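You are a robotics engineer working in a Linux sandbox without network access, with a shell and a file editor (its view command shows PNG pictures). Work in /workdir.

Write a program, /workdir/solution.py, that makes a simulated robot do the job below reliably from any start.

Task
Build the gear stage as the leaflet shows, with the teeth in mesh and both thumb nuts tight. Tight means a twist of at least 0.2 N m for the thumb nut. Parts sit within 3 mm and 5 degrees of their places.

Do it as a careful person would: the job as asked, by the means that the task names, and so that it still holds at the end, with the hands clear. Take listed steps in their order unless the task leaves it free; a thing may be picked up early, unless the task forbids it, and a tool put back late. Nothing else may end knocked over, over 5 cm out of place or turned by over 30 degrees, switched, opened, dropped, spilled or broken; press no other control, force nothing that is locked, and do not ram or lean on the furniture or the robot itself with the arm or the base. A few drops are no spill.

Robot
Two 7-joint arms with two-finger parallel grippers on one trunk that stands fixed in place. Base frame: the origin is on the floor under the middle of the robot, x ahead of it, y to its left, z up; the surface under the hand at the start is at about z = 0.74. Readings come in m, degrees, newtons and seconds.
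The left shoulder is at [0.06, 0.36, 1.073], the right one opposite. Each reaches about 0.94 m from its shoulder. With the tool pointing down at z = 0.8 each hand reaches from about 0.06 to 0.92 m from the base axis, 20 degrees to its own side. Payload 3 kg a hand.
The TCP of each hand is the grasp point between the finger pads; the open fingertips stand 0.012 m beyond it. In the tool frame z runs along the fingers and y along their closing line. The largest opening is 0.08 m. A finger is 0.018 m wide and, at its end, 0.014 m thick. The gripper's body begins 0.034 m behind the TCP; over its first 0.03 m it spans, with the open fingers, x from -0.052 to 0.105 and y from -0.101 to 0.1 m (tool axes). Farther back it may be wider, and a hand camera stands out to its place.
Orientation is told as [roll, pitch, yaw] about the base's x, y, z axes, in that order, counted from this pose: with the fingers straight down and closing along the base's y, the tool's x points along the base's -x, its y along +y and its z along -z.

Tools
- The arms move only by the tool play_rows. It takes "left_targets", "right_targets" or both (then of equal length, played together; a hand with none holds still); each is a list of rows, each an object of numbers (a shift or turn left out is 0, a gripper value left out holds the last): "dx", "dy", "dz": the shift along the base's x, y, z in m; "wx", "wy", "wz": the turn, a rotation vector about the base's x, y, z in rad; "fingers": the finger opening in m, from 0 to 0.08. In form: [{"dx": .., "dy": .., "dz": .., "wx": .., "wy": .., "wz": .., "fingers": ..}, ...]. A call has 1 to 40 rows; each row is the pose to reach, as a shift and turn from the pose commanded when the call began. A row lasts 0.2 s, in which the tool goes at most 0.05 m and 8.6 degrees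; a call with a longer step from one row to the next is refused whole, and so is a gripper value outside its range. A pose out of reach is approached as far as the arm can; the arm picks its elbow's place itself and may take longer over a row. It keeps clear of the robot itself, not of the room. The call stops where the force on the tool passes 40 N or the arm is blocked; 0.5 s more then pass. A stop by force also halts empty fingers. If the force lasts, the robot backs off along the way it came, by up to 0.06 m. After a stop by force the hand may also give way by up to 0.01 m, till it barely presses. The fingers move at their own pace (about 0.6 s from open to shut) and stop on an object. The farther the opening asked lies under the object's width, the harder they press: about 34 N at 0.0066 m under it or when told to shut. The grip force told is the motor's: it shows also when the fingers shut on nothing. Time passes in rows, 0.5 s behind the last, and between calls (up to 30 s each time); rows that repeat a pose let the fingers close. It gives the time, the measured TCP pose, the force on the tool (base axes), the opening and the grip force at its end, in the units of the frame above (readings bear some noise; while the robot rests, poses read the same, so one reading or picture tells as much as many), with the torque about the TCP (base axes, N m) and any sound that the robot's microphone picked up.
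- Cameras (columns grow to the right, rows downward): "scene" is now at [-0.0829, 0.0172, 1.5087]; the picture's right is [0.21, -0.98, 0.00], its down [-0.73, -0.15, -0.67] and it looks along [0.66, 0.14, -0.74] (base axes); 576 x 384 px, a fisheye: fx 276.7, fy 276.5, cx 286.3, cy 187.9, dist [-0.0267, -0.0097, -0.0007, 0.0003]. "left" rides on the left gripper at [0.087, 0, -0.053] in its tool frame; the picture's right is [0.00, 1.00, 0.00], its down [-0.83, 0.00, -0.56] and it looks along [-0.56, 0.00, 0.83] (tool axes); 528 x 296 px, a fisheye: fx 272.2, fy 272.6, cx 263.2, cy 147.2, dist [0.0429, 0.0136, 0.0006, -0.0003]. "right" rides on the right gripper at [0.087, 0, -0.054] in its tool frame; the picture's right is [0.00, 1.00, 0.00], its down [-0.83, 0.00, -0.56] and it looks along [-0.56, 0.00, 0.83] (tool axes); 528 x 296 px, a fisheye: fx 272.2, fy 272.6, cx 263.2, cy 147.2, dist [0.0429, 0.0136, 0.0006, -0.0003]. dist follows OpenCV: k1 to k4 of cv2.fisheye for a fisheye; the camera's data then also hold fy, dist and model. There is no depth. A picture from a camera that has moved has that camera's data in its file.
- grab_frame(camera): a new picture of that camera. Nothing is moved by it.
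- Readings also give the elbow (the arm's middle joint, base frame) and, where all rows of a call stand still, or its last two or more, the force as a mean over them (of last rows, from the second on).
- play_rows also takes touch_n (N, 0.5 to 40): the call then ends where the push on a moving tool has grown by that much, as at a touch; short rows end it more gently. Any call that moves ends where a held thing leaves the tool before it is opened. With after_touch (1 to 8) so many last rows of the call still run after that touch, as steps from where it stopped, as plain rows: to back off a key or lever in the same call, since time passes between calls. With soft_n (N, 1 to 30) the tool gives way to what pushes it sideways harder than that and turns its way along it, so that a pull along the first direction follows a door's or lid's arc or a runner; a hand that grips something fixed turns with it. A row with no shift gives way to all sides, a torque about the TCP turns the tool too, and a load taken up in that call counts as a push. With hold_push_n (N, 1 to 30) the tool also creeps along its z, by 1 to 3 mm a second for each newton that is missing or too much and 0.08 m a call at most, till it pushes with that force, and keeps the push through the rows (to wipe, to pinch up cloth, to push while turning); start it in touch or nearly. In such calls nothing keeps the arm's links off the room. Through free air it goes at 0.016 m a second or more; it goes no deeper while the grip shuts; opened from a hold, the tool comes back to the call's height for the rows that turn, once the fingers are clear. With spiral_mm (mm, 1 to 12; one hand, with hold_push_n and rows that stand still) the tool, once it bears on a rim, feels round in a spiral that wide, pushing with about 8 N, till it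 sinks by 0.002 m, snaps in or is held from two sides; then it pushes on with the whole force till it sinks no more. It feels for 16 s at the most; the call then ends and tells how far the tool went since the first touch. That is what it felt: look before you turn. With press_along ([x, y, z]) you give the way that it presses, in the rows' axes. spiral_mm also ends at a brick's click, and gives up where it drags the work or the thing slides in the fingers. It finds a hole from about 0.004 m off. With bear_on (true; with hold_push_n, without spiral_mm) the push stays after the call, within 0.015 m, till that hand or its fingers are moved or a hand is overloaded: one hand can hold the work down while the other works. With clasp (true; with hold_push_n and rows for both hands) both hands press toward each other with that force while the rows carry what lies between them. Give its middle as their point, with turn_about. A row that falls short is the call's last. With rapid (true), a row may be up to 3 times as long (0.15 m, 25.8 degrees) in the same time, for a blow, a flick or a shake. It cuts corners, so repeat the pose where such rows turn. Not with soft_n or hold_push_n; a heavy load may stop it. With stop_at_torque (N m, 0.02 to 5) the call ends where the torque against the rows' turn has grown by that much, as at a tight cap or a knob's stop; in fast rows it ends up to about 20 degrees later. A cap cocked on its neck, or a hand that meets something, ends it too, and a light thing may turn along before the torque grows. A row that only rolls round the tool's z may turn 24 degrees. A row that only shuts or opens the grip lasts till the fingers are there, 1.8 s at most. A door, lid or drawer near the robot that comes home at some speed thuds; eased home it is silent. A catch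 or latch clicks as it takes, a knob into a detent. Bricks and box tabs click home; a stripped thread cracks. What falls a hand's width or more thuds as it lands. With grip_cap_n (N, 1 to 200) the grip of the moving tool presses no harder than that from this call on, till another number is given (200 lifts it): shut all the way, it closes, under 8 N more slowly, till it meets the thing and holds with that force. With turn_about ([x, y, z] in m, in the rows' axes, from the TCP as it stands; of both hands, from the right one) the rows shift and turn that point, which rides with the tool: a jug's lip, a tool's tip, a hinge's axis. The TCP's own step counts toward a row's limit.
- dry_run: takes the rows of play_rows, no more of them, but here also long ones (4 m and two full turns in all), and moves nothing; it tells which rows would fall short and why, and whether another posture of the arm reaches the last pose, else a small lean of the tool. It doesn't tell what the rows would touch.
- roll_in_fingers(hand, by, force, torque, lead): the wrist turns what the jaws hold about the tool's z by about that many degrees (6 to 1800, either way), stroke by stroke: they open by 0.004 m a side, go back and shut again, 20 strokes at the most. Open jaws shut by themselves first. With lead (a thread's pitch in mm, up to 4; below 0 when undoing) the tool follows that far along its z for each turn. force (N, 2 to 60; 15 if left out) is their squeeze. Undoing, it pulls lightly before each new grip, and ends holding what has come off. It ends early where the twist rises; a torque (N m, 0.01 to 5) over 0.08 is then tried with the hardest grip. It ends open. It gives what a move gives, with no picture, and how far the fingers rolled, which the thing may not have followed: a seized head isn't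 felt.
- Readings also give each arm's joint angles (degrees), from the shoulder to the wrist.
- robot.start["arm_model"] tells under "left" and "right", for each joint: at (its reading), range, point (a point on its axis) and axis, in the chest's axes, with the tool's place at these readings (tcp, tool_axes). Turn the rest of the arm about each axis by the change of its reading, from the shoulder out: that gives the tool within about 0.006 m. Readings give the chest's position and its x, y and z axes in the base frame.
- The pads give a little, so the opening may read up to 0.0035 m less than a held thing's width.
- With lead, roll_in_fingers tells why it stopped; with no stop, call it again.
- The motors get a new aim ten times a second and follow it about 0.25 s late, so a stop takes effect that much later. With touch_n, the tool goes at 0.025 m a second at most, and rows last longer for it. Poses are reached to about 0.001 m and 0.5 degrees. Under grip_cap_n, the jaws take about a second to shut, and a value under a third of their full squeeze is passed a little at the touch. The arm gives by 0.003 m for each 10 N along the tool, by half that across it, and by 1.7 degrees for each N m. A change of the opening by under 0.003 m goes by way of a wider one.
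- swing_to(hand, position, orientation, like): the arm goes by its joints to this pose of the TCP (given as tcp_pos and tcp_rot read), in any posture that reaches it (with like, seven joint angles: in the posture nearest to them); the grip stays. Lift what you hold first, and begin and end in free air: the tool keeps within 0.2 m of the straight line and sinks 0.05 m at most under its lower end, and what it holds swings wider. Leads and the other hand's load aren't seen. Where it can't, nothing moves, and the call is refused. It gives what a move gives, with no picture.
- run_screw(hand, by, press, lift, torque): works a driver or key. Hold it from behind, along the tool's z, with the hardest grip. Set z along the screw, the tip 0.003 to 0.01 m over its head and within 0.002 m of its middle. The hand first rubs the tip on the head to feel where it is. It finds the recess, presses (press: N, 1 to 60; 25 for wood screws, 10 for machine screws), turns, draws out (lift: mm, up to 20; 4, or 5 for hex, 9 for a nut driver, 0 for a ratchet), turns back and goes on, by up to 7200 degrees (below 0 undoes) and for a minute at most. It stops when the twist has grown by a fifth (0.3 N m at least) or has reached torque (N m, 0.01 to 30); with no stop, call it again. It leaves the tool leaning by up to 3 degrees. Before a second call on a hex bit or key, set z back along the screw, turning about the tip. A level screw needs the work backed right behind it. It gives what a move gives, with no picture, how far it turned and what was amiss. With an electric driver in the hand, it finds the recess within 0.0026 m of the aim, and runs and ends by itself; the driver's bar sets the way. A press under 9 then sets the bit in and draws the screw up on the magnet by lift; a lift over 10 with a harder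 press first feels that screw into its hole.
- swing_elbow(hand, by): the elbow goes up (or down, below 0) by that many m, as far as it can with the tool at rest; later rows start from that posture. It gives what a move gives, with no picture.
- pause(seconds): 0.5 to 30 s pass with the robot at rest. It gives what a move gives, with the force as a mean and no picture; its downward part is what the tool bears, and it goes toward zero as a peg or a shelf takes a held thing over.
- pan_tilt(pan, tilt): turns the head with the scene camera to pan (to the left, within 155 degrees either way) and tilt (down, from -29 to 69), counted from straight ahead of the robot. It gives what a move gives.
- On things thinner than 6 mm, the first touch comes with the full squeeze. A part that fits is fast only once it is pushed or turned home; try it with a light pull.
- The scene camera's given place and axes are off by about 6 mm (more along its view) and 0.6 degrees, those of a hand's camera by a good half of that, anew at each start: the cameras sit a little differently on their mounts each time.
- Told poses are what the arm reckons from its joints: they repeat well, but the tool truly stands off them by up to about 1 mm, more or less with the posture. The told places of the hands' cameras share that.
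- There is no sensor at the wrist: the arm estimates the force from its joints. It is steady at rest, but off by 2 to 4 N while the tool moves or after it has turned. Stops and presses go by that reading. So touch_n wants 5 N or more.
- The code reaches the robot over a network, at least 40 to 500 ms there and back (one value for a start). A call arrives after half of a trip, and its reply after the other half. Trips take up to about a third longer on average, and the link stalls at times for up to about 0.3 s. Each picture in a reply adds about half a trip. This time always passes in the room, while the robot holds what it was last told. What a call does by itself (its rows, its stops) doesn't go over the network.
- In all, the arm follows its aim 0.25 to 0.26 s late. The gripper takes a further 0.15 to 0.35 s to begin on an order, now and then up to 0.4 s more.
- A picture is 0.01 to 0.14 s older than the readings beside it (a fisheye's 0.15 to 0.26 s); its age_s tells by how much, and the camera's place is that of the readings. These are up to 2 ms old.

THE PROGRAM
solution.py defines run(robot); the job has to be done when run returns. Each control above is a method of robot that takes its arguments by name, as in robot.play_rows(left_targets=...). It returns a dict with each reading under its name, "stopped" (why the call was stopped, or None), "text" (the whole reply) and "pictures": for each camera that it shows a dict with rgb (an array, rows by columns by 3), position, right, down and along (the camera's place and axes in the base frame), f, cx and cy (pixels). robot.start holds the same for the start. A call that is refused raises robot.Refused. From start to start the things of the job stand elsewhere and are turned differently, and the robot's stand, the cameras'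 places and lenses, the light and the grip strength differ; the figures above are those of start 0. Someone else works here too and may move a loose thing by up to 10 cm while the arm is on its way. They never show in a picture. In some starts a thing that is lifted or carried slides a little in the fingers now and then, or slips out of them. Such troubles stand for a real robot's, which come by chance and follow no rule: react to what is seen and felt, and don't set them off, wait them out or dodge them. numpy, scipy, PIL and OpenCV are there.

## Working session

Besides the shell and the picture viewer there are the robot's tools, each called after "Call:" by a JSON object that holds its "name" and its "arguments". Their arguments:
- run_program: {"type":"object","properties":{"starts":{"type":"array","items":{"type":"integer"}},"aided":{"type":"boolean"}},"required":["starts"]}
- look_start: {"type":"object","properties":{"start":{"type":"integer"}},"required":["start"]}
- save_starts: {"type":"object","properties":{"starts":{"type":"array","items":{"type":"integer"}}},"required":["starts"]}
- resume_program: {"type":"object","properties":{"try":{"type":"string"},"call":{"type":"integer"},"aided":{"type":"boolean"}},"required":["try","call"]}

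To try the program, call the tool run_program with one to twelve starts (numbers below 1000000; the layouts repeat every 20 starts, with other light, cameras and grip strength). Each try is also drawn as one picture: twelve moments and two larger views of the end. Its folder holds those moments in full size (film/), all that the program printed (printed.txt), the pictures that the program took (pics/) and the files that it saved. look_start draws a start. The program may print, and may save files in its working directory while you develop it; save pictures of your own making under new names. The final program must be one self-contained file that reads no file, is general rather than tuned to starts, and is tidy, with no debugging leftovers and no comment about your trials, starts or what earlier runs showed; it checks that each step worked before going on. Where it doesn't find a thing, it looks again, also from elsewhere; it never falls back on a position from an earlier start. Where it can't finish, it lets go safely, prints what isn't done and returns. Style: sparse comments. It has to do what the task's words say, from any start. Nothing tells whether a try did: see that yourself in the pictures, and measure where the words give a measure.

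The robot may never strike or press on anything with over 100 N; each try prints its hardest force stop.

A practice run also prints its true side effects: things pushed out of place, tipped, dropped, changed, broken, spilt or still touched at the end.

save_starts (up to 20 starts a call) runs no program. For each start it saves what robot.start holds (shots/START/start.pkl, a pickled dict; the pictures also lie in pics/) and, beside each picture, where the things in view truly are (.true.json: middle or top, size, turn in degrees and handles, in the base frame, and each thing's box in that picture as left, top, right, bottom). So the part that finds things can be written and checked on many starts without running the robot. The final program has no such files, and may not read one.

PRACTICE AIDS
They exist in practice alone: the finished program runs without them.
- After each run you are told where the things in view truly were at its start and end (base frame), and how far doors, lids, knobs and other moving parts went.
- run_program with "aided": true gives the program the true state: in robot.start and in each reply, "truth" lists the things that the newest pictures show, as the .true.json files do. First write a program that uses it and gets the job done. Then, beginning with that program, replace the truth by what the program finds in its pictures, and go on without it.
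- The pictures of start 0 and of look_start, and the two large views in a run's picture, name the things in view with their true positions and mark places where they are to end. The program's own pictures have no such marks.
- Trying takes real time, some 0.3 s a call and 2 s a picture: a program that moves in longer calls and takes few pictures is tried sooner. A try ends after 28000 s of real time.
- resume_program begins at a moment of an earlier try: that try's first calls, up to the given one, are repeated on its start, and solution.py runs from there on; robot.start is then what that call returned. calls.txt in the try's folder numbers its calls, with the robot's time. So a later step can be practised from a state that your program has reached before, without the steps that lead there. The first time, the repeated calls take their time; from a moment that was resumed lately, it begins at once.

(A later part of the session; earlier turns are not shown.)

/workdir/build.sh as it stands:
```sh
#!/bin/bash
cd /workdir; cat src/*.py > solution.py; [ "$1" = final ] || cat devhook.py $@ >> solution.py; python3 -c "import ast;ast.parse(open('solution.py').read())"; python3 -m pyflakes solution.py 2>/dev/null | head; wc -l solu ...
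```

```bash
cd /workdir && cat src/e_parts.py
```

```text
def teeth(radius, count):
    spoke = (np.arange(count) + 0.5 * (count > 14)) * 2 * np.pi / count
    tooth = np.array([(-0.0044, -0.0016), (-0.0004, -0.0008), (-0.0004, 0.0008), (-0.0044, 0.0016)]) + (radius, 0)
    return np.vstack([tooth @ turn(UP * a)[:2, :2].T for a in spoke])


def outline_of(kind):
    if kind == "bar":
        return Outline(*bar_edges(0))
    if kind == "pin":
        return Outline(contour(0.005, -0.0266, 0.0266), *[loop(circle(0.005), face * 0.0266, face) for face in (1, -1)],
                       *[loop(circle(0.0033, sides=12), face * 0.029, face, outward=-1) for face in (1, -1)])
    tiers, bore = SHAPES[kind]
    pieces = []
    for radius, bottom, top, count in tiers:
        rim, sort = (teeth(radius, count), TOOTHED) if count else (circle(radius), PLAIN)
        pieces += [loop(rim, z, face, piece=0.006, sort=sort) for z, face in ((top, 1), (bottom, -1))]
        pieces += [] if count else [contour(radius, bottom, top)]
    for z, face in (tiers[0][1], -1), (tiers[-1][2], 1):
        middle, along, *faces = loop(circle(bore, sides=14), z, face, outward=-1)
        pieces.append((middle, along * (3 if kind == "nut" else 1.5), *faces))
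    if kind == "nut":
        middle, along, first, second, _ = contour(*tiers[-1][:3], sides=16, piece=0.006)
        pieces.append((middle, along / 2, first, first, np.zeros(len(middle))))
    radius, bottom, top, count = max(tiers)
    disc = radius - (0.0045 if count else 0.0005), (bottom + top) / 2
    return Outline(*pieces, disc=disc if len(tiers) > 1 else None, balance=0.8)


def core_of(kind):
    """Points within a part, whose pixels have its colour from whatever side it is seen."""
    if kind == "bar":
        return np.array([(x, y, 0) for x in (-0.009, 0.009) for y in np.linspace(-0.1, 0.1, 8)])
    if kind == "pin":
        return np.outer(np.linspace(-0.025, 0.025, 8), UP)
    radius, bottom, top, _ = max(SHAPES[kind][0])
    return np.column_stack([circle(0.68 * radius, sides=10), (bottom + top) / 2 + (top - bottom) * np.tile([0.2, -0.2], 5)])


def rim_of(kind):
    """Points on which a part may rest."""
    if kind == "bar":
        return box_skin(-np.array(BAR_HALF), BAR_HALF, 0.008)
    rings = [(r * 0.97, z) for r, low, top, _ in SHAPES[kind][0] for z in np.linspace(low, top, 2 + int((top - low) / 0.015))]
    for r, z in rings[0], rings[-1]:
        rings += [(r * share, z) for share in ((0.6, 0.2) if r > 0.02 else (0.45,) if r > 0.01 else ())]
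    return np.array([(*xy, z) for r, z in rings for xy in circle(r, sides=int(6 + 450 * r))])


KINDS = (*SHAPES, "bar")
OUTLINES, CORES, RIMS = ({kind: make(kind) for kind in KINDS} for make in (outline_of, core_of, rim_of))
HALVES = {kind: rim[:, 2].max() for kind, rim in RIMS.items()}
SIZES = {kind: np.linalg.norm(rim, axis=1).max() for kind, rim in RIMS.items()}
SKETCHES = {kind: outline.thinned(3) for kind, outline in OUTLINES.items()}


def tinge(kind, views, frames):
    """For each view and frame: the shares of a part's core that have its colour, that count, and that are in the picture."""
    return np.array([v.at(v.colour(kind), frames.out(CORES[kind])).mean(1) for v in views]).transpose(2, 0, 1)


def likeness(kind, views, frames, blur):
    """How well the views bear out a part at each of the frames, by its edges and its colour."""
    found, due = np.sum([(SKETCHES if blur > 1.5 else OUTLINES)[kind].agreement(v, frames, blur) for v in views], 0)
    tint, seen, shown = tinge(kind, views, frames)
    usual = sum(share * v.FOCAL / np.linalg.norm(frames.pos - v.camera.pos, axis=1) for share, v in zip(shown, views))
    # A standing pin mirrors the ground and has no colour of its own.
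    off_colour = np.maximum(0.75 - tint.sum(0) / (seen.sum(0) + 0.1), 0) * (kind != "pin")
    return found / np.sqrt((due + 20) * (usual * OUTLINES[kind].length + 20)) - 0.4 * off_colour


def band(view, frames, blur, along, across):
    """How much of the edges runs with a pin's axis, at these distances along it and across the line of sight."""
    side = unit(np.cross(frames.axis, frames.pos - view.camera.pos))
    along, across = (g.reshape(-1, 1) for g in np.meshgrid(along, across))
    points = frames.pos[:, None] + along * frames.axis[:, None] + (across + 0.0012 * side[:, None, 2:]) * side[:, None]
    dx, dy = unit(np.diff(view.pixels(view.camera.into(frames.out([-0.01 * UP, 0.01 * UP]))), axis=1)[:, 0]).T
    found = view.at(view.field(blur), points).mean(1)
    return found[:, 0] * (dx * dx - dy * dy) + found[:, 1] * 2 * dx * dy


def loose_likeness(kind, views, frames, blur):
    """Any straight edge is like a pin's, so all views must agree on a loose one, and its edges must end where it does."""
    if kind != "pin":
        return likeness(kind, views, frames, blur)
    lying, across = np.abs(frames.axis[:, 2]).mean() < 0.8, np.linspace(-0.0035, 0.0035, 6)
    blur = max(blur, 1.5 * lying)
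    ends = np.mean([[band(v, frames, blur, np.multiply(end, (0.03, 0.034, 0.04)), across) for end in (1, -1)] for v in views], 0)
    if lying:
        # A lying pin shows a band of gleams rather than an outline.
        along, (tint, seen, _) = np.linspace(-0.025, 0.025, 8), tinge(kind, views, frames).sum(1)
        each = [band(v, frames, blur, along, across) - 0.25 * band(v, frames, blur, along, (-0.008, 0.008)) for v in views]
        each = each / np.sqrt(seen / len(views) + 0.1) - 0.2 * np.maximum(0.75 - tint / (seen + 0.1), 0)
    else:
        each = [0.7 * likeness(kind, [v], frames, blur) for v in views]
    return (np.mean(each, 0) + np.min(each, 0) - 2 * ends.max(0).clip(-0.05)) * (0.7 if len(views) > 1 else 0.45)


class Relief:
    """The heights of the known things over the table, to tell where a part can rest; props may have been pushed away."""

    CELL, HALF = 0.002, 300

    def __init__(self, board, solids, props=()):
        self.board = board
        least, near = self.drawn(solids), np.ones((3, 3))
        self.heights = np.dstack([cv2.erode(least, near), cv2.dilate(np.maximum(least, self.drawn(props)), near)])

    def drawn(self, solids):
        heights = np.zeros((2 * self.HALF + 1,) * 2, np.float32)
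        for solid in solids:
            points = self.board.into(solid.corners())
            outline = cv2.convexHull(np.round(points[:, :2] / self.CELL + self.HALF).astype(np.int32))
            heights = np.maximum(heights, cv2.fillConvexPoly(np.zeros_like(heights), outline, float(points[:, 2].max())))
        return heights

    def under(self, points):
        """The least and the greatest height close to each point."""
        cells = np.clip(np.round(self.board.into(points)[..., :2] / self.CELL) + self.HALF, 0, 2 * self.HALF).astype(int)
        return self.heights[cells[..., 1], cells[..., 0]] + self.board.pos[2]

    def settle(self, kind, frames):
        rim = frames.out(RIMS[kind])
        frames.pos[:, 2] += (self.under(rim)[..., 0] - rim[..., 2]).max(1)

    def unrest(self, kind, frames):
        """How far a part at each frame sinks into something, or lacks support on some side of its middle."""
        rim = frames.out(RIMS[kind])
        gaps = rim[..., 2:] - self.under(rim)
        on_side = (rim - frames.pos[:, None])[..., :2] @ circle(1.0, sides=8).T > -0.003
        return np.maximum(-gaps[..., 0].min(1), np.where(on_side, gaps[..., 1:], 1.0).min(1).max(1))


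def postures(kind):
    """Axes for the ways in which a part may lie."""
    if kind == "bar":
        tips = [(pitch, 0) for pitch in (0, 6, -6, 15, -15, 26, -26)] + [(0, roll) for roll in (35, -35, 90)]
        turns = [(roll, pitch, yaw) for pitch, roll in tips for yaw in range(0, 180, 5)]
        return Rotation.from_euler("yxz", turns, degrees=True).as_matrix()
    tiers = SHAPES[kind][0]
    leans = (52, 70, 80, 90) if kind == "pin" else (0, 14, 32, 52, 70, 90) + (110, 128, 148, 166, 180) * (len(tiers) > 1)
    around = 36 if kind == "pin" else 18
    turns = [(lean, b) for lean in leans for b in np.linspace(0, 360, 1 + int(around * np.sin(np.radians(lean)) ** 0.6), False)]
    return Rotation.from_euler("yz", turns, degrees=True).as_matrix()


def moved(frame, p):
    """Frames shifted by p[:3], tipped by p[3:5] and spun by p[5], the turns about their own axes."""
    return Frame(frame.pos + p[..., :3], frame.axes @ turn(p[..., 3:6] * (1, 1, 0)) @ turn(p[..., 3:6] * UP))


def polish(kind, score, shift, tip):
    """Climbs to the best shift, tip and spin of a part, trying every phase of its teeth on the way."""
    counts = [count for *_, count in SHAPES.get(kind, [[]])[0] if count]
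    spread = np.array([*np.broadcast_to(shift, 3), *np.broadcast_to(tip, 2), 0.02 * (kind == "bar")])
    best, _ = climb(lambda p: score(p, 1.5), spread, 8)
    if counts:
        spread[5] = 0.7 / max(counts)
        crowd = np.tile([best, 0 * best], (300, 1)) + np.random.default_rng(1).standard_normal((600, 6)) * spread * 0.5
        crowd[:, 5] = np.linspace(0, 2 * np.pi / min(counts), len(crowd))
        best = crowd[score(crowd, 0).argmax()]
    return climb(lambda p: score(p, 0), spread * 0.4, 16, start=best)


def refine(kind, views, frame, relief):
    def score(p, blur):
        frames = moved(frame, p)
        unrest = (50 if kind == "pin" else 20) * np.maximum(relief.unrest(kind, frames) - 0.0012, 0)
        # The bar's roll hardly shows, so lying flat is preferred.
        rolled = 0.3 * np.abs(frames.axes[:, 2, ::2].prod(1)).clip(0, 0.1) * (kind == "bar")
        return loose_likeness(kind, views, frames, blur) - unrest - rolled

    if kind == "bar":
        best, value = sharpen(score, (0.004, 0.004, 0.003, 0.04, 0.2, 0.04))
    else:
        tip = 0.0 if kind == "pin" and lean_of(frame.axis) < 5 else min(0.15, 0.002 / SIZES[kind])
        best, value = polish(kind, score, 0.002, tip)
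    return value, moved(frame, best)


def showing(views, points):
    return [v for v in views if v.at(np.uint8(v.open), points[None]).any()]


def search(kind, views, relief, spots, most=6):
    """The likeliest places of a part near the spots (x, y), as (score, frame), the best first."""
    points = np.column_stack([spots, np.zeros(len(spots))])
    points[:, 2] = relief.under(points)[:, 0] + 0.007
    ring = np.column_stack([circle(0.7 * np.abs(CORES[kind][:, 0]).max() + 0.003, sides=8), np.zeros(8)])
    tint, seen, _ = sum(v.at(v.colour(kind), points + ring[:, None]).mean(0) for v in views).T
    busy = sum(v.at(v.clutter(kind in ("pin", "bar")), points + ring[:, None]).mean(0) for v in views) / (seen + 0.1)
    busy *= (seen > 0.6) & (tint > 0.4 * seen)
    likely, axes = points[busy > max(0.02, np.sort(busy)[-900:][0])], postures(kind)
    batches = [(chunk, axes) for chunk in np.array_split(likely, len(likely) * len(axes) // 4000 + 1)]
    if kind == "pin":
        batches += [(chunk, yawed([0])) for chunk in np.array_split(points, len(points) // 4000 + 1)]
    tried = []
    for chunk, axes in (batch for batch in batches if len(batch[0])):
        frames = Frame(np.repeat(chunk, len(axes), 0), np.tile(axes, (len(chunk), 1, 1)))
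        relief.settle(kind, frames)
        frames, near = frames[relief.unrest(kind, frames) < 0.003 + 0.1 * SIZES[kind]], showing(views, chunk)
        tried += [(loose_likeness(kind, near, frames, 2), frames.pos, frames.axes)] if near and len(frames.pos) else []
    if not tried:
        return []
    scores, pos, axes = (np.concatenate(c) for c in zip(*tried))
    lean = np.digitize(lean_of(axes[..., 2]), (5, 30, 40, 80) if kind == "bar" else (5, 40, 80, 100, 140))
    found, reach = [], max(0.013, 0.8 * SIZES[kind])
    while len(found) < most and scores.max() > 0.03:
        here = np.linalg.norm(pos - pos[scores.argmax()], axis=1) < reach
        firsts = [np.where(here & (lean == c), scores, -1).argmax() for c in np.unique(lean[here])]
        near = showing(views, pos[None, scores.argmax()])
        fits = [refine(kind, near, Frame(pos[i], axes[i]), relief) for i in firsts if near and scores[i] > 0.3 * scores.max()]
        found.append(max(fits, key=lambda fit: fit[0], default=(0.0, None)))
        scores[here] = -1
    return sorted((fit for fit in found if fit[0] > 0), key=lambda fit: -fit[0])


def fit_standing(kind, views, frame):
    """Fits a part that stands on or in a socket, at the frame or somewhat above; returns the score and the frame."""
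    rises = np.outer(np.arange(0, 0.015, 0.001), np.eye(6)[2])
    starts = rises[[0, likeness(kind, views, moved(frame, rises), 1.5).argmax()]]

    def score(p, blur):
        return likeness(kind, views, moved(frame, p), blur) - 0.01 * ((p[:, :3] / (0.001, 0.001, 0.006)) ** 2).sum(1)

    value, best = best_polish(kind, score, starts, (0.0008, 0.0008, 0.0012), 0.0)
    return value, moved(frame, best)


def best_polish(kind, score, starts, shift, tip):
    fits = [polish(kind, lambda p, blur: score(p + start, blur), shift, tip) for start in starts]
    return max(((value, p + start) for (p, value), start in zip(fits, starts)), key=lambda fit: fit[0])


def fit_held(kind, view, held):
    """Fits a part between the pads, where it may have slid or tipped; returns the score and its frame in the tool's."""
    tip, slide = np.abs(held.axes[1, :2]), np.eye(6)
    slide[:3, :3] = np.cross((0, 1, 0), -held.axis), (0, 1, 0), -held.axis
    usual = np.array([0.0003, 0.0005, 0.002, 0.03, 0.03] if kind == "bar" else [0.0005, 0.0005, 0.01, 0.012, 0.012])

    def score(p, blur):
        doubt = np.log1p(((p[:, :5] / usual) ** 2).sum(1))
        return likeness(kind, [view], view.tool.times(moved(held, p @ slide)), blur) - 0.03 * doubt

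    places = grid((0, 0.005), (0.012, 0.011), 0.002)
    slides = np.array([(x, 0, z, *(tip * angle), 0) for x, z in places for angle in np.arange(-5, 6) / 10])
    starts = np.zeros(6), slides[score(slides, 1.5).argmax()]
    value, best = best_polish(kind, score, starts, (0.0006, 0.0003, 0.002), 0.015 * tip)
    return value, moved(held, best * (1, 0, 1, 1, 1, 0) @ slide)


def rested(kind, frame, relief):
    """The frame set exactly upright, level or upside down, if the part can rest that way where it lies."""
    if kind == "bar" or len(SHAPES[kind][0]) == 1:
        frame = Frame(frame.pos, frame.axes @ TOOL_DOWN) if frame.axis[2] < 0 else frame
    lean = lean_of(frame.axis)
    off = np.radians(90 * round(lean / 90) - lean)
    even = frame.nudged([[0, 0, 0, *(off * unit(np.cross(UP, frame.axis)))]])
    relief.settle(kind, even)
    fits = abs(off) * SIZES[kind] < 0.003 and abs(off) < 0.2
    return even[0] if fits and abs(even.pos[0, 2] - frame.pos[2]) < 0.004 and relief.unrest(kind, even)[0] < 0.001 else frame
```

```bash
cd /workdir && cat src/g_plan.py
```

```text
Part = collections.namedtuple("Part", "kind frame score")
Hold = collections.namedtuple("Hold", "kind frame width plain")
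Grasp = collections.namedtuple("Grasp", "cost hold opening pose")
SPINS = np.arange(0, 360, 15.0)
OPEN_HAND = np.vstack([COARSE_BODY, finger_skin(0.0, 0.08)[::3]])
LAYING_PITCHES = np.arange(-26, 46, 2.0)
LAYING_AXES = tool_axes(np.outer(LAYING_PITCHES, (0, 1, 0)))

# How much wider than a part the fingers open, and what each gap costs.
GAPS = {0.014: 0.0, 0.007: 0.25}

# Looks as (slant of the line of sight, pitch of the tool, distance), the best first.
NEAR_LOOKS = ((32, 0, 0.17), (24, 0, 0.18), (42, 0, 0.19), (15, 20, 0.19), (48, -15, 0.2), (32, 0, 0.23), (58, -22, 0.25))
FAR_LOOKS = ((22, 12, 0.27), (32, 0, 0.27), (8, 22, 0.27), (42, -8, 0.3), (52, -18, 0.34))


class Bench:
    """Where the board, the plate that lies loose on it, the leaflet and the parts are."""

    def __init__(self, kit, leaflet):
        self.board, self.plate, self.leaflet, self.loose, self.built = kit, kit, leaflet, [], []

    def fixtures(self):
        return plate_solids(self.plate) + holder_solids(self.board)

    def prints(self):
        return [Box(self.plate, (*LABEL, PLATE_RIM), (0.008, 0.02, 0)),
                Box(self.board, (*LETTERING, BOARD_TOP), (0.009, 0.047, 0))]

    def mounted(self):
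        return [solid for kind, seat in self.built for solid in solids_of(kind, self.plate.times(seat))]

    def parts(self, but=None, kinds=KINDS):
        loose = [part for part in self.loose if part is not but and part.kind in kinds]
        return self.mounted() + [solid for part in loose for solid in solids_of(part.kind, part.frame)]

    def solids(self, but=None, margin=LEAFLET_MARGIN):
        return self.fixtures() + self.parts(but) + leaflet_solids(self.leaflet, margin)

    def relief(self, kind, but=None):
        """What a part of that kind may rest on; a pin can roll under the bar, and the bar can push parts aside."""
        fixed, parts = ground_solids(self.board)[1:] + self.fixtures(), self.parts(but, SHAPES if kind == "pin" else KINDS)
        return Relief(self.board, fixed + self.mounted(), parts) if kind == "bar" else Relief(self.board, fixed + parts)


def choose(costs, room, enough, least, patience=400):
    """The index of the best trade between a cost and the room that is left (or None), and what it costs in all."""
    best, best_cost = None, np.inf
    for index in np.argsort(costs)[:patience]:
        if costs[index] >= best_cost:
            break
        have = room(index)
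        cost = costs[index] + (1 - min(have / enough, 1)) ** 2
        if have >= least and cost < best_cost:
            best, best_cost = index, cost
    return best, best_cost


def route(hand, bench, goal, skin):
    """Corner poses of a free way: up as little as will do, across (drawn back from the leaflet if need be) and down."""
    solids, start = bench.solids(), (hand.pos, hand.angles)

    def room(corners):
        poses = corners[:1] + [pose for a, b in zip(corners, corners[1:]) for pose in between(a, b, 0.015, 10)]
        tools = Frame([pos for pos, _ in poses], tool_axes([angles for _, angles in poses]))
        if np.isinf(hand.strain(tools[2:-2])).any():
            return -1.0
        return min(clearance(points, solids, 0.02) for points in tools.out(skin))

    def over(pose, z, back=0.0):
        """The pose, raised till the skin is above that height."""
        height = max(pose[0][2], z - (skin @ tool_axes(pose[1])[2]).min())
        return np.append(pose[0][:2], height) - back * bench.leaflet.axes[:, 0], pose[1]

    def way(corners):
        return [b for a, b in zip([start] + corners, corners + [goal]) if not np.allclose(np.hstack(a), np.hstack(b))] or [goal]

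    clear, (low, margin) = TABLE_Z + STUD_TOP + 0.025, (0.07, 0.02) if skin is OPEN_HAND else (0.045, 0.012)
    for z in np.arange(TABLE_Z + low, clear, 0.012):
        corners = [over(start, z), over(goal, z)]
        if room(corners) >= margin:
            return way(corners)
    best, best_room = None, -np.inf
    for z, (first, last) in itertools.product((clear, 1.03), sorted(itertools.product((0, 0.07, 0.15, 0.25), repeat=2), key=sum)):
        corners = [over(start, z), over(start, z, first), over(goal, z, last), over(goal, z)]
        have = room(corners)
        if have > best_room:
            best, best_room = corners, have
        if have >= min(0.015, room(corners[:1]), room(corners[-1:])) - 0.001 and have > 0:
            break
    return way(best)


def viewpoint(hand, bench, point, looks, taken=(), but=None, heading=None):
    """A pose with a free look at the point, from another side than the views taken."""
    slant, pitch, distance = np.repeat(looks, len(SPINS), 0).T
    yaw, solids = np.tile(SPINS, len(looks)), bench.solids(but)
    rays = Rotation.from_euler("yz", np.column_stack([-slant, yaw]), degrees=True).apply(-UP)
    cameras, axes = point - rays * distance[:, None], tool_axes(np.column_stack([0 * yaw, pitch, yaw]))
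    tools = Frame(cameras - axes @ CAMERA_PLACE, axes)
    angles, costs = hand.stances(tools)
    costs += 0.04 * (np.arange(len(yaw)) // len(SPINS))
    if heading is not None:
        costs += np.abs(angles[:, 2] - heading) / 200
    for view in taken:
        costs += np.clip(40 - np.degrees(np.arccos(np.clip(rays @ unit(point - view.camera.pos), -1, 1))), 0, None) / 20
    sights = point + raised(circle(0.009, sides=5), 0.004) - rays[:, None, None] * np.arange(0.012, 0.13, 0.006)[:, None, None]
    costs += 0.8 * np.any([solid.distance(sights) < 0 for solid in solids], (0, 2)).mean(1)
    solids = bench.solids() + [Box(bench.board, (0, 0, 0), (2, 2, 0.04))]
    best, _ = choose(costs, lambda i: clearance(tools[i].out(OPEN_HAND), solids), 0.025, 0.008)
    if best is None:
        raise Trouble(f"the {hand.side} hand has no free look at {np.round(point, 2)}")
    return tools.pos[best], angles[best]


def plain_holds(kind):
    """Holds from above, with the fingers along the part's axis."""
    height, width = GRIPS[kind]
    if kind == "bar":
        return [Hold(kind, Frame((x, 0, height + dz), TOOL_DOWN @ yawed(90)), width, True)
                for x in (0, 0.021, -0.021) for dz in (0, 0.0035)]
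    return [Hold(kind, Frame((0, 0, height + dz), TOOL_DOWN), width, True) for dz in (0, 0.002)]


@functools.lru_cache(None)
def leaning_holds(kind, on_side, most_lean=20, most_drop=0.0015):
    """Holds at an angle from which the part can be set on its foot or on its side; with costs."""
    radius, bottom, top, _ = max(SHAPES[kind][0])
    line = np.outer(np.linspace(bottom, top, 11), UP)
    holds, costs = [], []
    for lean, (x, z) in itertools.product(np.arange(-180, 180, 7.5), grid((0, 0.005), (0.006, 0.005), 0.002)):
        frame = Frame((x, 0, z), turn((0, np.radians(lean), 0)) @ TOOL_DOWN).times(Frame(-line[5]))
        x, _, z = frame.out(line).T
        cover = np.clip(np.min([0.009 - np.abs(x), 0.011 - z, z + 0.008], 0) / 0.003, 0, 1).mean()
        hold = Hold(kind, frame, 2 * radius, False)
        _, left, drop = laying(hold, on_side)
        if cover > 0.25 and left < most_lean and drop < most_drop:
            holds.append(hold)
            costs.append(1.5 - cover + left / 40 + max(drop, -0.002) * 100)
    return holds, costs


def pin_holds(leans, places):
    """Holds across a lying pin, so far from its middle and as deep in the pads as the ground allows; with costs."""
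    holds, costs = [], []
    for lean, depth, along in itertools.product(leans, (0.0042, 0.007), places):
        axes = turn((0, np.radians(lean), 0)) @ TOOL_DOWN
        down = axes[:, 0] * np.sign(axes[2, 0])
        pos = down * (np.abs(down) @ (0.009, 0, 0.012) - depth) - along * axes[:, 2]
        holds.append(Hold("pin", Frame(pos, axes), GRIPS["pin"][1], False))
        costs.append(abs(lean - leans[0]) / 400 + 30 * (abs(along - places[0]) - depth))
    return holds, costs


def end_holds(kind):
    """Holds by both ends, for a part that has rolled against something; with costs."""
    places = grid((0, 0.005), (0.007, 0.005), 0.001)
    holds = [Hold(kind, Frame((x, 0, z), turn((np.pi / 2, 0, 0))), 2 * HALVES[kind], False) for x, z in places]
    return holds, 150 * np.linalg.norm(places, axis=1)


def laying(hold, on_side):
    """The tool's pitch to set a held part down, the degrees it then still leans, and how far it would drop."""
    left = np.abs(lean_of(LAYING_AXES @ hold.frame.axis) - 90 * on_side)
    best = (left + 0.01 * np.abs(LAYING_PITCHES)).argmin()
    up = LAYING_AXES[best, 2]
    drop = (hold.frame.out(RIMS[hold.kind]) @ up).min() - (corners((-0.009, 0, 0), (0.009, 0, 0.012)) @ up).min()
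    return LAYING_PITCHES[best], left[best], drop


def spun(kind, frame):
    """The frames that a part's symmetry makes of one."""
    return frame.times(Frame((0, 0, 0), yawed(SPINS[::12] if kind == "bar" else SPINS))).axes


def hand_room(tool, width, gap, solids, ground):
    """The room round a hand that comes straight down to a pose, with the fingers a gap wider than the part."""
    points = tool.out(hand_skin(round(width, 4), gap))
    if clearance(points, ground, 0.002) < 0.0006:
        return -1.0
    room = clearance(points, solids, 0.01)
    for rise in (0.012, 0.03, 0.06, 0.11) if room > 0 else ():
        room = min(room, clearance(points[::3] + rise * UP, solids, 0.01))
    return room


@functools.lru_cache(None)
def hand_skin(width, gap):
    return np.vstack([BODY, finger_skin(width, min(width + gap, 0.08))])


def plan_grasp(hand, bench, part, holds, costs, margin=LEAFLET_MARGIN):
    """The best grasp of a loose part with one of the holds, or None."""
    kind, frame = part.kind, part.frame
    if kind == "bar":
        ends = [frame]
    else:
        ends = [Frame(frame.pos, axes_along(sign * frame.axis)) for sign in ((1,) if len(SHAPES[kind][0]) > 1 else (1, -1))]
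    axes = np.concatenate([spun(kind, end) for end in ends])
    index = np.repeat(np.arange(len(holds)), len(axes))
    held = Frame([hold.frame.pos for hold in holds], [hold.frame.axes for hold in holds])
    tools = Frame(frame.pos, np.tile(axes, (len(holds), 1, 1))).times(held.inverse()[index])
    relief, steep = bench.relief("pin", part), lean_of(-tools.axis) < 56
    tools, index, half = tools[steep], index[steep], holds[0].width / 2
    for skin in corners((-0.009, -half, 0), (0.009, half, 0.012)), hand_skin(round(holds[0].width, 4), min(GAPS))[::23]:
        points = tools.out(skin)
        clear = (points[..., 2] > relief.under(points)[..., 0] - 0.001).all(1)
        tools, index = tools[clear], index[clear]
    if not len(index):
        return None
    angles, strains = hand.stances(tools)
    totals = np.concatenate([strains + np.array(costs)[index] + np.abs(angles[:, 0]) / 100 + extra for extra in GAPS.values()])
    solids, ground, count = bench.solids(part, margin), ground_solids(bench.board), len(index)
    gaps = list(GAPS)
    best, cost = choose(totals, lambda i: hand_room(tools[i % count], holds[0].width, gaps[i // count], solids, ground),
                        0.007, 0.0005, 2500)
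    if best is None:
        return None
    hold = holds[index[best % count]]
    return Grasp(cost, hold, hold.width + gaps[best // count], (tools.pos[best % count], angles[best % count]))


def plan_seating(hand, bench, hold, seat):
    """The best pose that puts a held part at a frame in sight of the camera, as (position, angles), or None."""
    tools = Frame(seat.pos, spun(hold.kind, seat)).times(hold.frame.inverse())
    angles, costs = hand.stances(tools)
    solids, ground = bench.solids(), ground_solids(bench.board)
    sights = np.linspace(tools.out([CAMERA_PLACE])[:, 0], seat.pos, 12)[:8]
    costs += 0.3 * np.any([solid.distance(sights) < 0.006 for solid in solids], (0, 1))
    best, _ = choose(costs, lambda i: hand_room(tools[i], hold.width, 0.01, solids, ground), 0.01, -0.0005)
    return None if best is None else (tools.pos[best], angles[best])


def plan_laying(hand, bench, hold, on_side, hands):
    """A pose that sets a held part on a free spot of the board where it can be gripped anew, as (position, angles), or None."""
    pitch = laying(hold, on_side)[0]
    spots = bench.board.out(raised(grid((BOARD_X, 0), np.subtract(BOARD_HALF, 0.04), 0.02), BOARD_TOP))
    solids, relief = bench.solids(), bench.relief(hold.kind)
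    low, high = (np.min([solid.distance(spots + z * UP) for solid in solids], 0) for z in (0.01, 0.07))
    low -= np.abs(RIMS[hold.kind][:, ::2]).max()
    remote = sum(other.strain(Frame(spots, TOOL_DOWN)).clip(0, 1) for other in hands)
    cramped = 20 * np.clip(0.04 - low, 0, None) + (12 if on_side else 4) * np.clip(0.14 - high, 0, None)
    axes = tool_axes([(0, pitch, yaw) for yaw in SPINS])
    skin = np.vstack([hold.frame.out(RIMS[hold.kind]), hand_skin(round(hold.width, 4), 0.014)])
    lift = -(skin @ axes[0, 2]).min() * UP - axes @ hold.frame.pos * (1, 1, 0)
    tools = Frame((spots[:, None] + lift).reshape(-1, 3), np.tile(axes, (len(spots), 1, 1)))
    angles, costs = hand.stances(tools)
    costs += np.repeat(np.where(low > 0.01, cramped + remote, np.inf), len(SPINS)) + np.linalg.norm(tools.pos - hand.pos, axis=1)

    def room(index):
        left = tools[index].times(hold.frame)
        have = min(hand_room(tools[index], hold.width, 0.014, solids, []), clearance(left.out(RIMS[hold.kind]), solids, 0.01))
        if not on_side or have < 0.003:
            return have
        lying = Frame([left.pos], [axes_along(unit(left.axis * (1, 1, 0)))])
        relief.settle(hold.kind, lying)
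        grasp = plan_grasp(hand, bench, Part(hold.kind, lying[0], 1.0), *next(ranked_holds(hold.kind, 90)))
        return min(have, np.interp(grasp.cost if grasp else np.inf, (1.3, 2.3), (0.01, 0.003)))

    best, _ = choose(costs, room, 0.01, 0.003, 100)
    return None if best is None else (tools.pos[best], angles[best])


def ranked_holds(kind, lean):
    """Sets of holds, the best first: plain ones, those that let the part be righted, those that at least get it out."""
    if lean < 45:
        yield plain_holds(kind), 0.3 * np.arange(6)
    if kind == "pin":
        yield pin_holds((45, 52.5, -67.5), (0.015, 0.012, 0.018, 0.021))
        yield pin_holds((90, -90, 75, -75), np.arange(0, 0.025, 0.001))
    elif kind != "bar":
        yield leaning_holds(kind, lean > 115)
        yield leaning_holds(kind, True, 60, 0.005)
    if 45 < lean < 135 and kind != "bar":
        yield *end_holds(kind), -0.003


def choose_grasp(hand, bench, part):
    """The best grasp of a part, if possible one with which it comes out freely; or None."""
    first = None
    for holds in ranked_holds(part.kind, lean_of(part.frame.axis)):
        grasp = plan_grasp(hand, bench, part, *holds)
        if grasp and way_out(bench, grasp.hold, Frame(grasp.pose[0], tool_axes(grasp.pose[1])), part)[1] > -0.002:
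            return grasp
        first = first or grasp
    return first


def shoves(bench, bar):
    """Pushes of the bar, sideways or lengthwise, as (point of contact, steps, cost); at most loose parts may be in its way."""
    frame, fixed = bar.frame, bench.fixtures() + bench.mounted() + leaflet_solids(bench.leaflet)
    along = unit(frame.axes[:, 1] * (1, 1, 0))
    across = np.cross(UP, along)
    sideways = across, across * (np.abs(across @ frame.axes) @ BAR_HALF), (0.02, 0.035, 0.05)
    lengthwise = along, frame.axes[:, 1] * BAR_HALF[1], (0.05, 0.1, 0.15, 0.19)
    for (way, face, lengths), sign in itertools.product((sideways, lengthwise), (1, -1)):
        for length in lengths:
            steps = np.outer(np.linspace(0, length, int(length / 0.008)), sign * way)
            swept = (frame.out(RIMS["bar"]) + steps[:, None]).reshape(-1, 3) + 0.002 * UP
            if clearance(swept, fixed) > -0.003:
                yield frame.pos - sign * face, steps, length + (clearance(swept, bench.parts(bar)) < -0.003)


def plan_shove(hand, bench, bar):
    """For a bar that cannot be gripped where it lies: a pose of the shut fingers next to it and a push into the open; or None."""
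    solids, relief, skin = bench.solids(bar), bench.relief("bar", bar), hand_skin(0.0, 0.0)
    tips, plans = box_skin((-0.009, -0.0145, 0.012), (0.009, 0.0145, 0.012), 0.003), []
    heading = np.degrees(np.arctan2(-bar.frame.axes[0, 1], bar.frame.axes[1, 1]))
    for contact, steps, cost in shoves(bench, bar):
        way, there = unit(steps[-1]), Frame([bar.frame.pos + steps[-1]], [yawed(heading)])
        relief.settle("bar", there)
        grasp = plan_grasp(hand, bench, bar._replace(frame=there[0]), *next(ranked_holds("bar", 0)))
        cost += min(grasp.cost, 1) if grasp else 2.5 - 6 * np.linalg.norm(steps[-1])
        for yaw, pitch, aside in itertools.product((0, 180), (0, 12, 24, -12), (0, 0.008, -0.008)):
            axes = tool_axes((0, pitch, heading + yaw))
            ends = tips @ axes.T
            pos = contact - ends.mean(0) - (0.003 + np.ptp(ends @ way) / 2) * way + aside * np.cross(UP, way)
            height = max(relief.under(pos + ends + steps[:, None])[..., 1].max() + 0.0015, contact[2] - 0.004)
            pos[2] = height - ends[:, 2].min()
            plans += [(pos, axes, steps, cost + abs(pitch) / 100 + 20 * abs(aside))] if height < contact[2] + 0.001 else []
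    if not plans:
        return None
    pos, axes, steps, costs = zip(*plans)
    angles, strains = hand.stances(Frame(pos, axes))

    def room(i):
        down = hand_room(Frame(pos[i], axes[i]), 0.0, 0.0, solids, ground_solids(bench.board))
        return down if down < 0 else min(down, *(clearance(skin @ axes[i].T + pos[i] + step, solids, 0.01) for step in steps[i]))

    best, _ = choose(strains + costs, room, 0.005, 0.001)
    return None if best is None else ((pos[best], angles[best]), steps[best][-1])


def way_out(bench, hold, tool, part=None):
    """A step aside that lets a part just gripped rise clear of what stands by it or over it, and the room it then has."""
    points = tool.out(np.vstack([hold.frame.out(RIMS[hold.kind]), finger_skin(hold.width, hold.width)]))
    solids = [solid for solid in bench.solids(part, -0.003) if solid.distance(points).min() > -0.003]

    def room(step):
        return min(clearance(points + step + rise * UP, solids, 0.003) for rise in (0.003, 0.006, 0.01, 0.015, 0.025))

    def free(step):
        skin = np.vstack([points, tool.out(COARSE_BODY)])
        return min(clearance(skin + share * step, solids, 0.003) for share in np.linspace(0.1, 1, 10)) > -0.0015

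    best = np.zeros(3)
    for reach in (0.004, 0.015, 0.03, 0.045, 0.06) if room(best) < 0.002 else ():
        step = max([step for step in raised(circle(reach, sides=12), 0.001) if free(step)] + [best], key=room)
        best = step if room(step) > room(best) + 0.001 else best
        if room(best) > (-0.001 if reach < 0.01 else 0.002):
            break
    return best, room(best)
```

```bash
cd /workdir && ./build.sh
```

```text
1951 solution.py
```

Call:
{"name": "run_program", "arguments": {"starts": [118,119,120,121,122,123]}}

```text
start 118: the program ran to its end; ended at 871 s after 471 calls; force stops 1, the hardest at 40 N; side effects: none; picture: runs/036_start118/film.png
truly, at the start (base frame, m): axle pin middle [0.64, 0.19, 0.778], turned -90.0 degrees; axle pin middle [0.64, 0.24, 0.778], turned -90.0 degrees; axle pin middle [0.64, 0.29, 0.778], turned -90.0 degrees; brass pinion middle [0.671, 0.095, 0.754], turned 127.0 degrees; double gear middle [0.411, 0.298, 0.759], turned 47.0 degrees; output gear middle [0.477, -0.267, 0.759], turned -117.0 degrees; short spacer middle [0.387, -0.15, 0.745], turned 59.0 degrees; short spacer middle [0.404, 0.021, 0.745], turned 70.0 degrees; long spacer middle [0.437, 0.13, 0.76], turned 146.0 degrees; bridge bar middle [0.635, 0.02, 0.765], turned -90.0 degrees; thumb nut middle [0.582, 0.122, 0.757], turned 8.0 degrees; thumb nut middle [0.64, -0.245, 0.757], turned -158.0 degrees; gear plate middle [0.505, 0.02, 0.79], turned -90.0 degrees; gear kit board middle [0.555, 0.02, 0.754], turned -90.0 degrees; gear stage leaflet middle [0.85, -0.089, 0.873], turned -91.0 degrees
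truly, at the end (base frame, m): axle pin middle [0.505, 0.062, 0.792], turned -106.0 degrees; axle pin middle [0.504, 0.02, 0.792], turned -117.0 degrees; axle pin middle [0.504, -0.022, 0.792], turned -90.0 degrees; brass pinion middle [0.505, 0.063, 0.782], turned 51.0 degrees; double gear middle [0.505, 0.02, 0.787], turned -5.0 degrees; output gear middle [0.504, -0.022, 0.798], turned -97.0 degrees; long spacer middle [0.505, 0.062, 0.798], turned 174.0 degrees; bridge bar middle [0.505, 0.02, 0.814], turned -91.0 degrees; thumb nut middle [0.505, 0.108, 0.826], turned -16.0 degrees; thumb nut middle [0.503, -0.068, 0.826], turned 178.0 degrees
double gear: the double gear is not in the fingers
The gear stage is built.
t 871 calls 471 pics 90 cpu 59 mem 594

start 119: the program ran to its end; ended at 840 s after 473 calls; force stops 0; side effects: none; picture: runs/036_start119/film.png
truly, at the start (base frame, m): axle pin middle [0.69, 0.04, 0.778], turned -90.0 degrees; axle pin middle [0.69, 0.09, 0.778], turned -90.0 degrees; axle pin middle [0.69, 0.14, 0.778], turned -90.0 degrees; brass pinion middle [0.476, -0.039, 0.754], turned -89.0 degrees; double gear middle [0.539, 0.198, 0.758], turned 37.0 degrees; output gear middle [0.652, -0.443, 0.759], turned 3.0 degrees; short spacer middle [0.765, -0.346, 0.745], turned -104.0 degrees; short spacer middle [0.657, -0.367, 0.754], turned -85.0 degrees; long spacer middle [0.468, 0.106, 0.76], turned -141.0 degrees; bridge bar middle [0.685, -0.13, 0.765], turned -90.0 degrees; thumb nut middle [0.633, -0.262, 0.757], turned 132.0 degrees; thumb nut middle [0.432, -0.251, 0.748], turned 178.0 degrees; gear plate middle [0.555, -0.13, 0.79], turned -90.0 degrees; gear kit board middle [0.605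, -0.13, 0.754], turned -90.0 degrees
truly, at the end (base frame, m): axle pin middle [0.555, -0.088, 0.792], turned -91.0 degrees; axle pin middle [0.554, -0.13, 0.792], turned -122.0 degrees; axle pin middle [0.554, -0.172, 0.792], turned -91.0 degrees; brass pinion middle [0.555, -0.088, 0.782], turned -148.0 degrees; double gear middle [0.555, -0.13, 0.787], turned 67.0 degrees; output gear middle [0.554, -0.172, 0.798], turned 36.0 degrees; short spacer middle [0.555, -0.13, 0.803], turned -90.0 degrees; short spacer middle [0.554, -0.172, 0.782], turned -69.0 degrees; long spacer middle [0.555, -0.088, 0.798], turned -157.0 degrees; bridge bar middle [0.555, -0.129, 0.814], turned -91.0 degrees; thumb nut middle [0.556, -0.042, 0.826], turned 138.0 degrees; thumb nut middle [0.553, -0.218, 0.826], turned 157.0 degrees
pinion: the pinion is not in the fingers
pinion: the pinion is not in the fingers
The gear stage is built.
t 840 calls 473 pics 87 cpu 56 mem 604

start 120: the program ran to its end; ended at 754 s after 466 calls; force stops 0; side effects: none; picture: runs/036_start120/film.png
truly, at the start (base frame, m): axle pin middle [0.54, 0.14, 0.778], turned -90.0 degrees; axle pin middle [0.54, 0.19, 0.778], turned -90.0 degrees; axle pin middle [0.54, 0.24, 0.778], turned -90.0 degrees; brass pinion middle [0.351, 0.28, 0.754], turned 139.0 degrees; double gear middle [0.421, 0.201, 0.759], turned 89.0 degrees; output gear middle [0.307, -0.209, 0.758], turned -9.0 degrees; short spacer middle [0.282, -0.028, 0.745], turned 114.0 degrees; short spacer middle [0.613, -0.109, 0.745], turned -48.0 degrees; long spacer middle [0.506, 0.152, 0.76], turned -91.0 degrees; bridge bar middle [0.535, -0.03, 0.765], turned -90.0 degrees; thumb nut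 middle [0.545, -0.168, 0.757], turned 46.0 degrees; thumb nut middle [0.46, -0.336, 0.757], turned 81.0 degrees; gear stage leaflet middle [0.737, -0.019, 0.873], turned -90.0 degrees; gear kit board middle [0.455, -0.03, 0.754], turned -90.0 degrees; gear plate middle [0.405, -0.03, 0.79], turned -90.0 degrees
truly, at the end (base frame, m): axle pin middle [0.405, 0.011, 0.792], turned -91.0 degrees; axle pin middle [0.404, -0.031, 0.792], turned -118.0 degrees; axle pin middle [0.404, -0.073, 0.792], turned -92.0 degrees; brass pinion middle [0.405, 0.011, 0.782], turned -175.0 degrees; double gear middle [0.404, -0.031, 0.787], turned 78.0 degrees; output gear middle [0.404, -0.073, 0.798], turned -71.0 degrees; bridge bar middle [0.405, -0.032, 0.814], turned -91.0 degrees; thumb nut middle [0.403, -0.119, 0.826], turned 21.0 degrees; thumb nut middle [0.405, 0.057, 0.826], turned 54.0 degrees
The gear stage is built.
t 754 calls 466 pics 81 cpu 52 mem 613

start 121: the program ran to its end; ended at 1020 s after 586 calls; force stops 0; side effects: none; picture: runs/036_start121/film.png
truly, at the start (base frame, m): axle pin middle [0.54, 0.09, 0.778], turned -90.0 degrees; axle pin middle [0.54, 0.14, 0.778], turned -90.0 degrees; axle pin middle [0.54, 0.19, 0.778], turned -90.0 degrees; brass pinion middle [0.581, -0.124, 0.754], turned 164.0 degrees; double gear middle [0.528, 0.335, 0.75], turned 57.0 degrees; output gear middle [0.311, -0.374, 0.759], turned 25.0 degrees; short spacer middle [0.644, -0.318, 0.745], turned -13.0 degrees; short spacer middle [0.543, 0.055, 0.754], turned 39.0 degrees; long spacer middle [0.446, 0.083, 0.76], turned -54.0 degrees; bridge bar middle [0.535, -0.08, 0.765], turned -90.0 degrees; thumb nut middle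 [0.54, -0.221, 0.757], turned -173.0 degrees; thumb nut middle [0.281, -0.128, 0.748], turned -47.0 degrees; gear plate middle [0.405, -0.08, 0.79], turned -90.0 degrees; gear kit board middle [0.455, -0.08, 0.754], turned -90.0 degrees; gear stage leaflet middle [0.739, -0.045, 0.873], turned -87.0 degrees
truly, at the end (base frame, m): axle pin middle [0.405, -0.037, 0.792], turned -90.0 degrees; axle pin middle [0.405, -0.08, 0.792], turned -121.0 degrees; axle pin middle [0.405, -0.122, 0.792], turned -90.0 degrees; brass pinion middle [0.405, -0.037, 0.782], turned 102.0 degrees; double gear middle [0.405, -0.08, 0.787], turned 72.0 degrees; output gear middle [0.405, -0.122, 0.798], turned 9.0 degrees; long spacer middle [0.406, -0.038, 0.798], turned -54.0 degrees; bridge bar middle [0.406, -0.079, 0.814], turned -90.0 degrees; thumb nut middle [0.406, 0.008, 0.826], turned 176.0 degrees; thumb nut middle [0.405, -0.168, 0.826], turned -68.0 degrees
output gear: the way was not free (out of reach)
short spacer: the short spacer is not in the fingers
nut: the nut is not in the fingers
nut: the nut is not in the fingers
The gear stage is built.
t 1020 calls 586 pics 113 cpu 71 mem 602

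start 122: the program ran to its end; ended at 882 s after 475 calls; force stops 0; side effects: none; picture: runs/036_start122/film.png
truly, at the start (base frame, m): axle pin middle [0.69, 0.19, 0.778], turned -90.0 degrees; axle pin middle [0.69, 0.24, 0.778], turned -90.0 degrees; axle pin middle [0.69, 0.29, 0.778], turned -90.0 degrees; brass pinion middle [0.748, -0.056, 0.753], turned -104.0 degrees; double gear middle [0.612, 0.286, 0.759], turned 33.0 degrees; output gear middle [0.482, -0.211, 0.759], turned -40.0 degrees; short spacer middle [0.62, -0.291, 0.754], turned 81.0 degrees; short spacer middle [0.468, -0.005, 0.754], turned -24.0 degrees; long spacer middle [0.735, 0.336, 0.76], turned -17.0 degrees; bridge bar middle [0.685, 0.02, 0.765], turned -90.0 degrees; thumb nut middle [0.741, -0.179, 0.757], turned 175.0 degrees; thumb nut middle [0.456, -0.093, 0.752], turned -95.0 degrees; gear plate middle [0.555, 0.02, 0.79], turned -90.0 degrees; gear kit board middle [0.605, 0.02, 0.754], turned -90.0 degrees; gear stage leaflet middle [0.913, 0.087, 0.873], turned -79.0 degrees
truly, at the end (base frame, m): axle pin middle [0.554, 0.062, 0.792], turned -106.0 degrees; axle pin middle [0.554, 0.02, 0.792], turned -120.0 degrees; axle pin middle [0.553, -0.022, 0.792], turned -79.0 degrees; brass pinion middle [0.554, 0.062, 0.782], turned -134.0 degrees; double gear middle [0.554, 0.02, 0.787], turned -55.0 degrees; output gear middle [0.553, -0.022, 0.798], turned -20.0 degrees; long spacer middle [0.554, 0.062, 0.798], turned -32.0 degrees; bridge bar middle [0.554, 0.021, 0.814], turned -91.0 degrees; thumb nut middle [0.555, 0.108, 0.826], turned 154.0 degrees; thumb nut middle [0.553, -0.068, 0.826], turned -128.0 degrees
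The gear stage is built.
t 882 calls 475 pics 85 cpu 56 mem 604

start 123: the program ran to its end; ended at 821 s after 471 calls; force stops 0; side effects: none; picture: runs/036_start123/film.png
truly, at the start (base frame, m): axle pin middle [0.59, 0.04, 0.778], turned -90.0 degrees; axle pin middle [0.59, 0.09, 0.778], turned -90.0 degrees; axle pin middle [0.59, 0.14, 0.778], turned -90.0 degrees; brass pinion middle [0.538, -0.07, 0.754], turned 70.0 degrees; double gear middle [0.555, 0.214, 0.755], turned 137.0 degrees; output gear middle [0.575, -0.314, 0.759], turned 100.0 degrees; short spacer middle [0.635, -0.319, 0.754], turned -40.0 degrees; short spacer middle [0.397, -0.405, 0.754], turned 159.0 degrees; long spacer middle [0.366, -0.088, 0.76], turned -170.0 degrees; bridge bar middle [0.585, -0.13, 0.765], turned -90.0 degrees; thumb nut middle [0.332, -0.22, 0.748], turned 153.0 degrees; thumb nut middle [0.655, -0.119, 0.75], turned 172.0 degrees; gear plate middle [0.455, -0.13, 0.79], turned -90.0 degrees; gear kit board middle [0.505, -0.13, 0.754], turned -90.0 degrees; gear stage leaflet middle [0.799, -0.175, 0.873], turned -87.0 degrees
truly, at the end (base frame, m): axle pin middle [0.455, -0.087, 0.792], turned -89.0 degrees; axle pin middle [0.455, -0.129, 0.792], turned -120.0 degrees; axle pin middle [0.454, -0.172, 0.792], turned -168.0 degrees; brass pinion middle [0.455, -0.087, 0.782], turned 115.0 degrees; double gear middle [0.455, -0.13, 0.787], turned 168.0 degrees; output gear middle [0.454, -0.172, 0.798], turned 126.0 degrees; long spacer middle [0.455, -0.087, 0.798], turned -141.0 degrees; bridge bar middle [0.454, -0.129, 0.814], turned -90.0 degrees; thumb nut middle [0.454, -0.218, 0.826], turned 134.0 degrees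; thumb nut middle [0.455, -0.042, 0.826], turned 153.0 degrees
The gear stage is built.
t 821 calls 471 pics 84 cpu 56 mem 611
```

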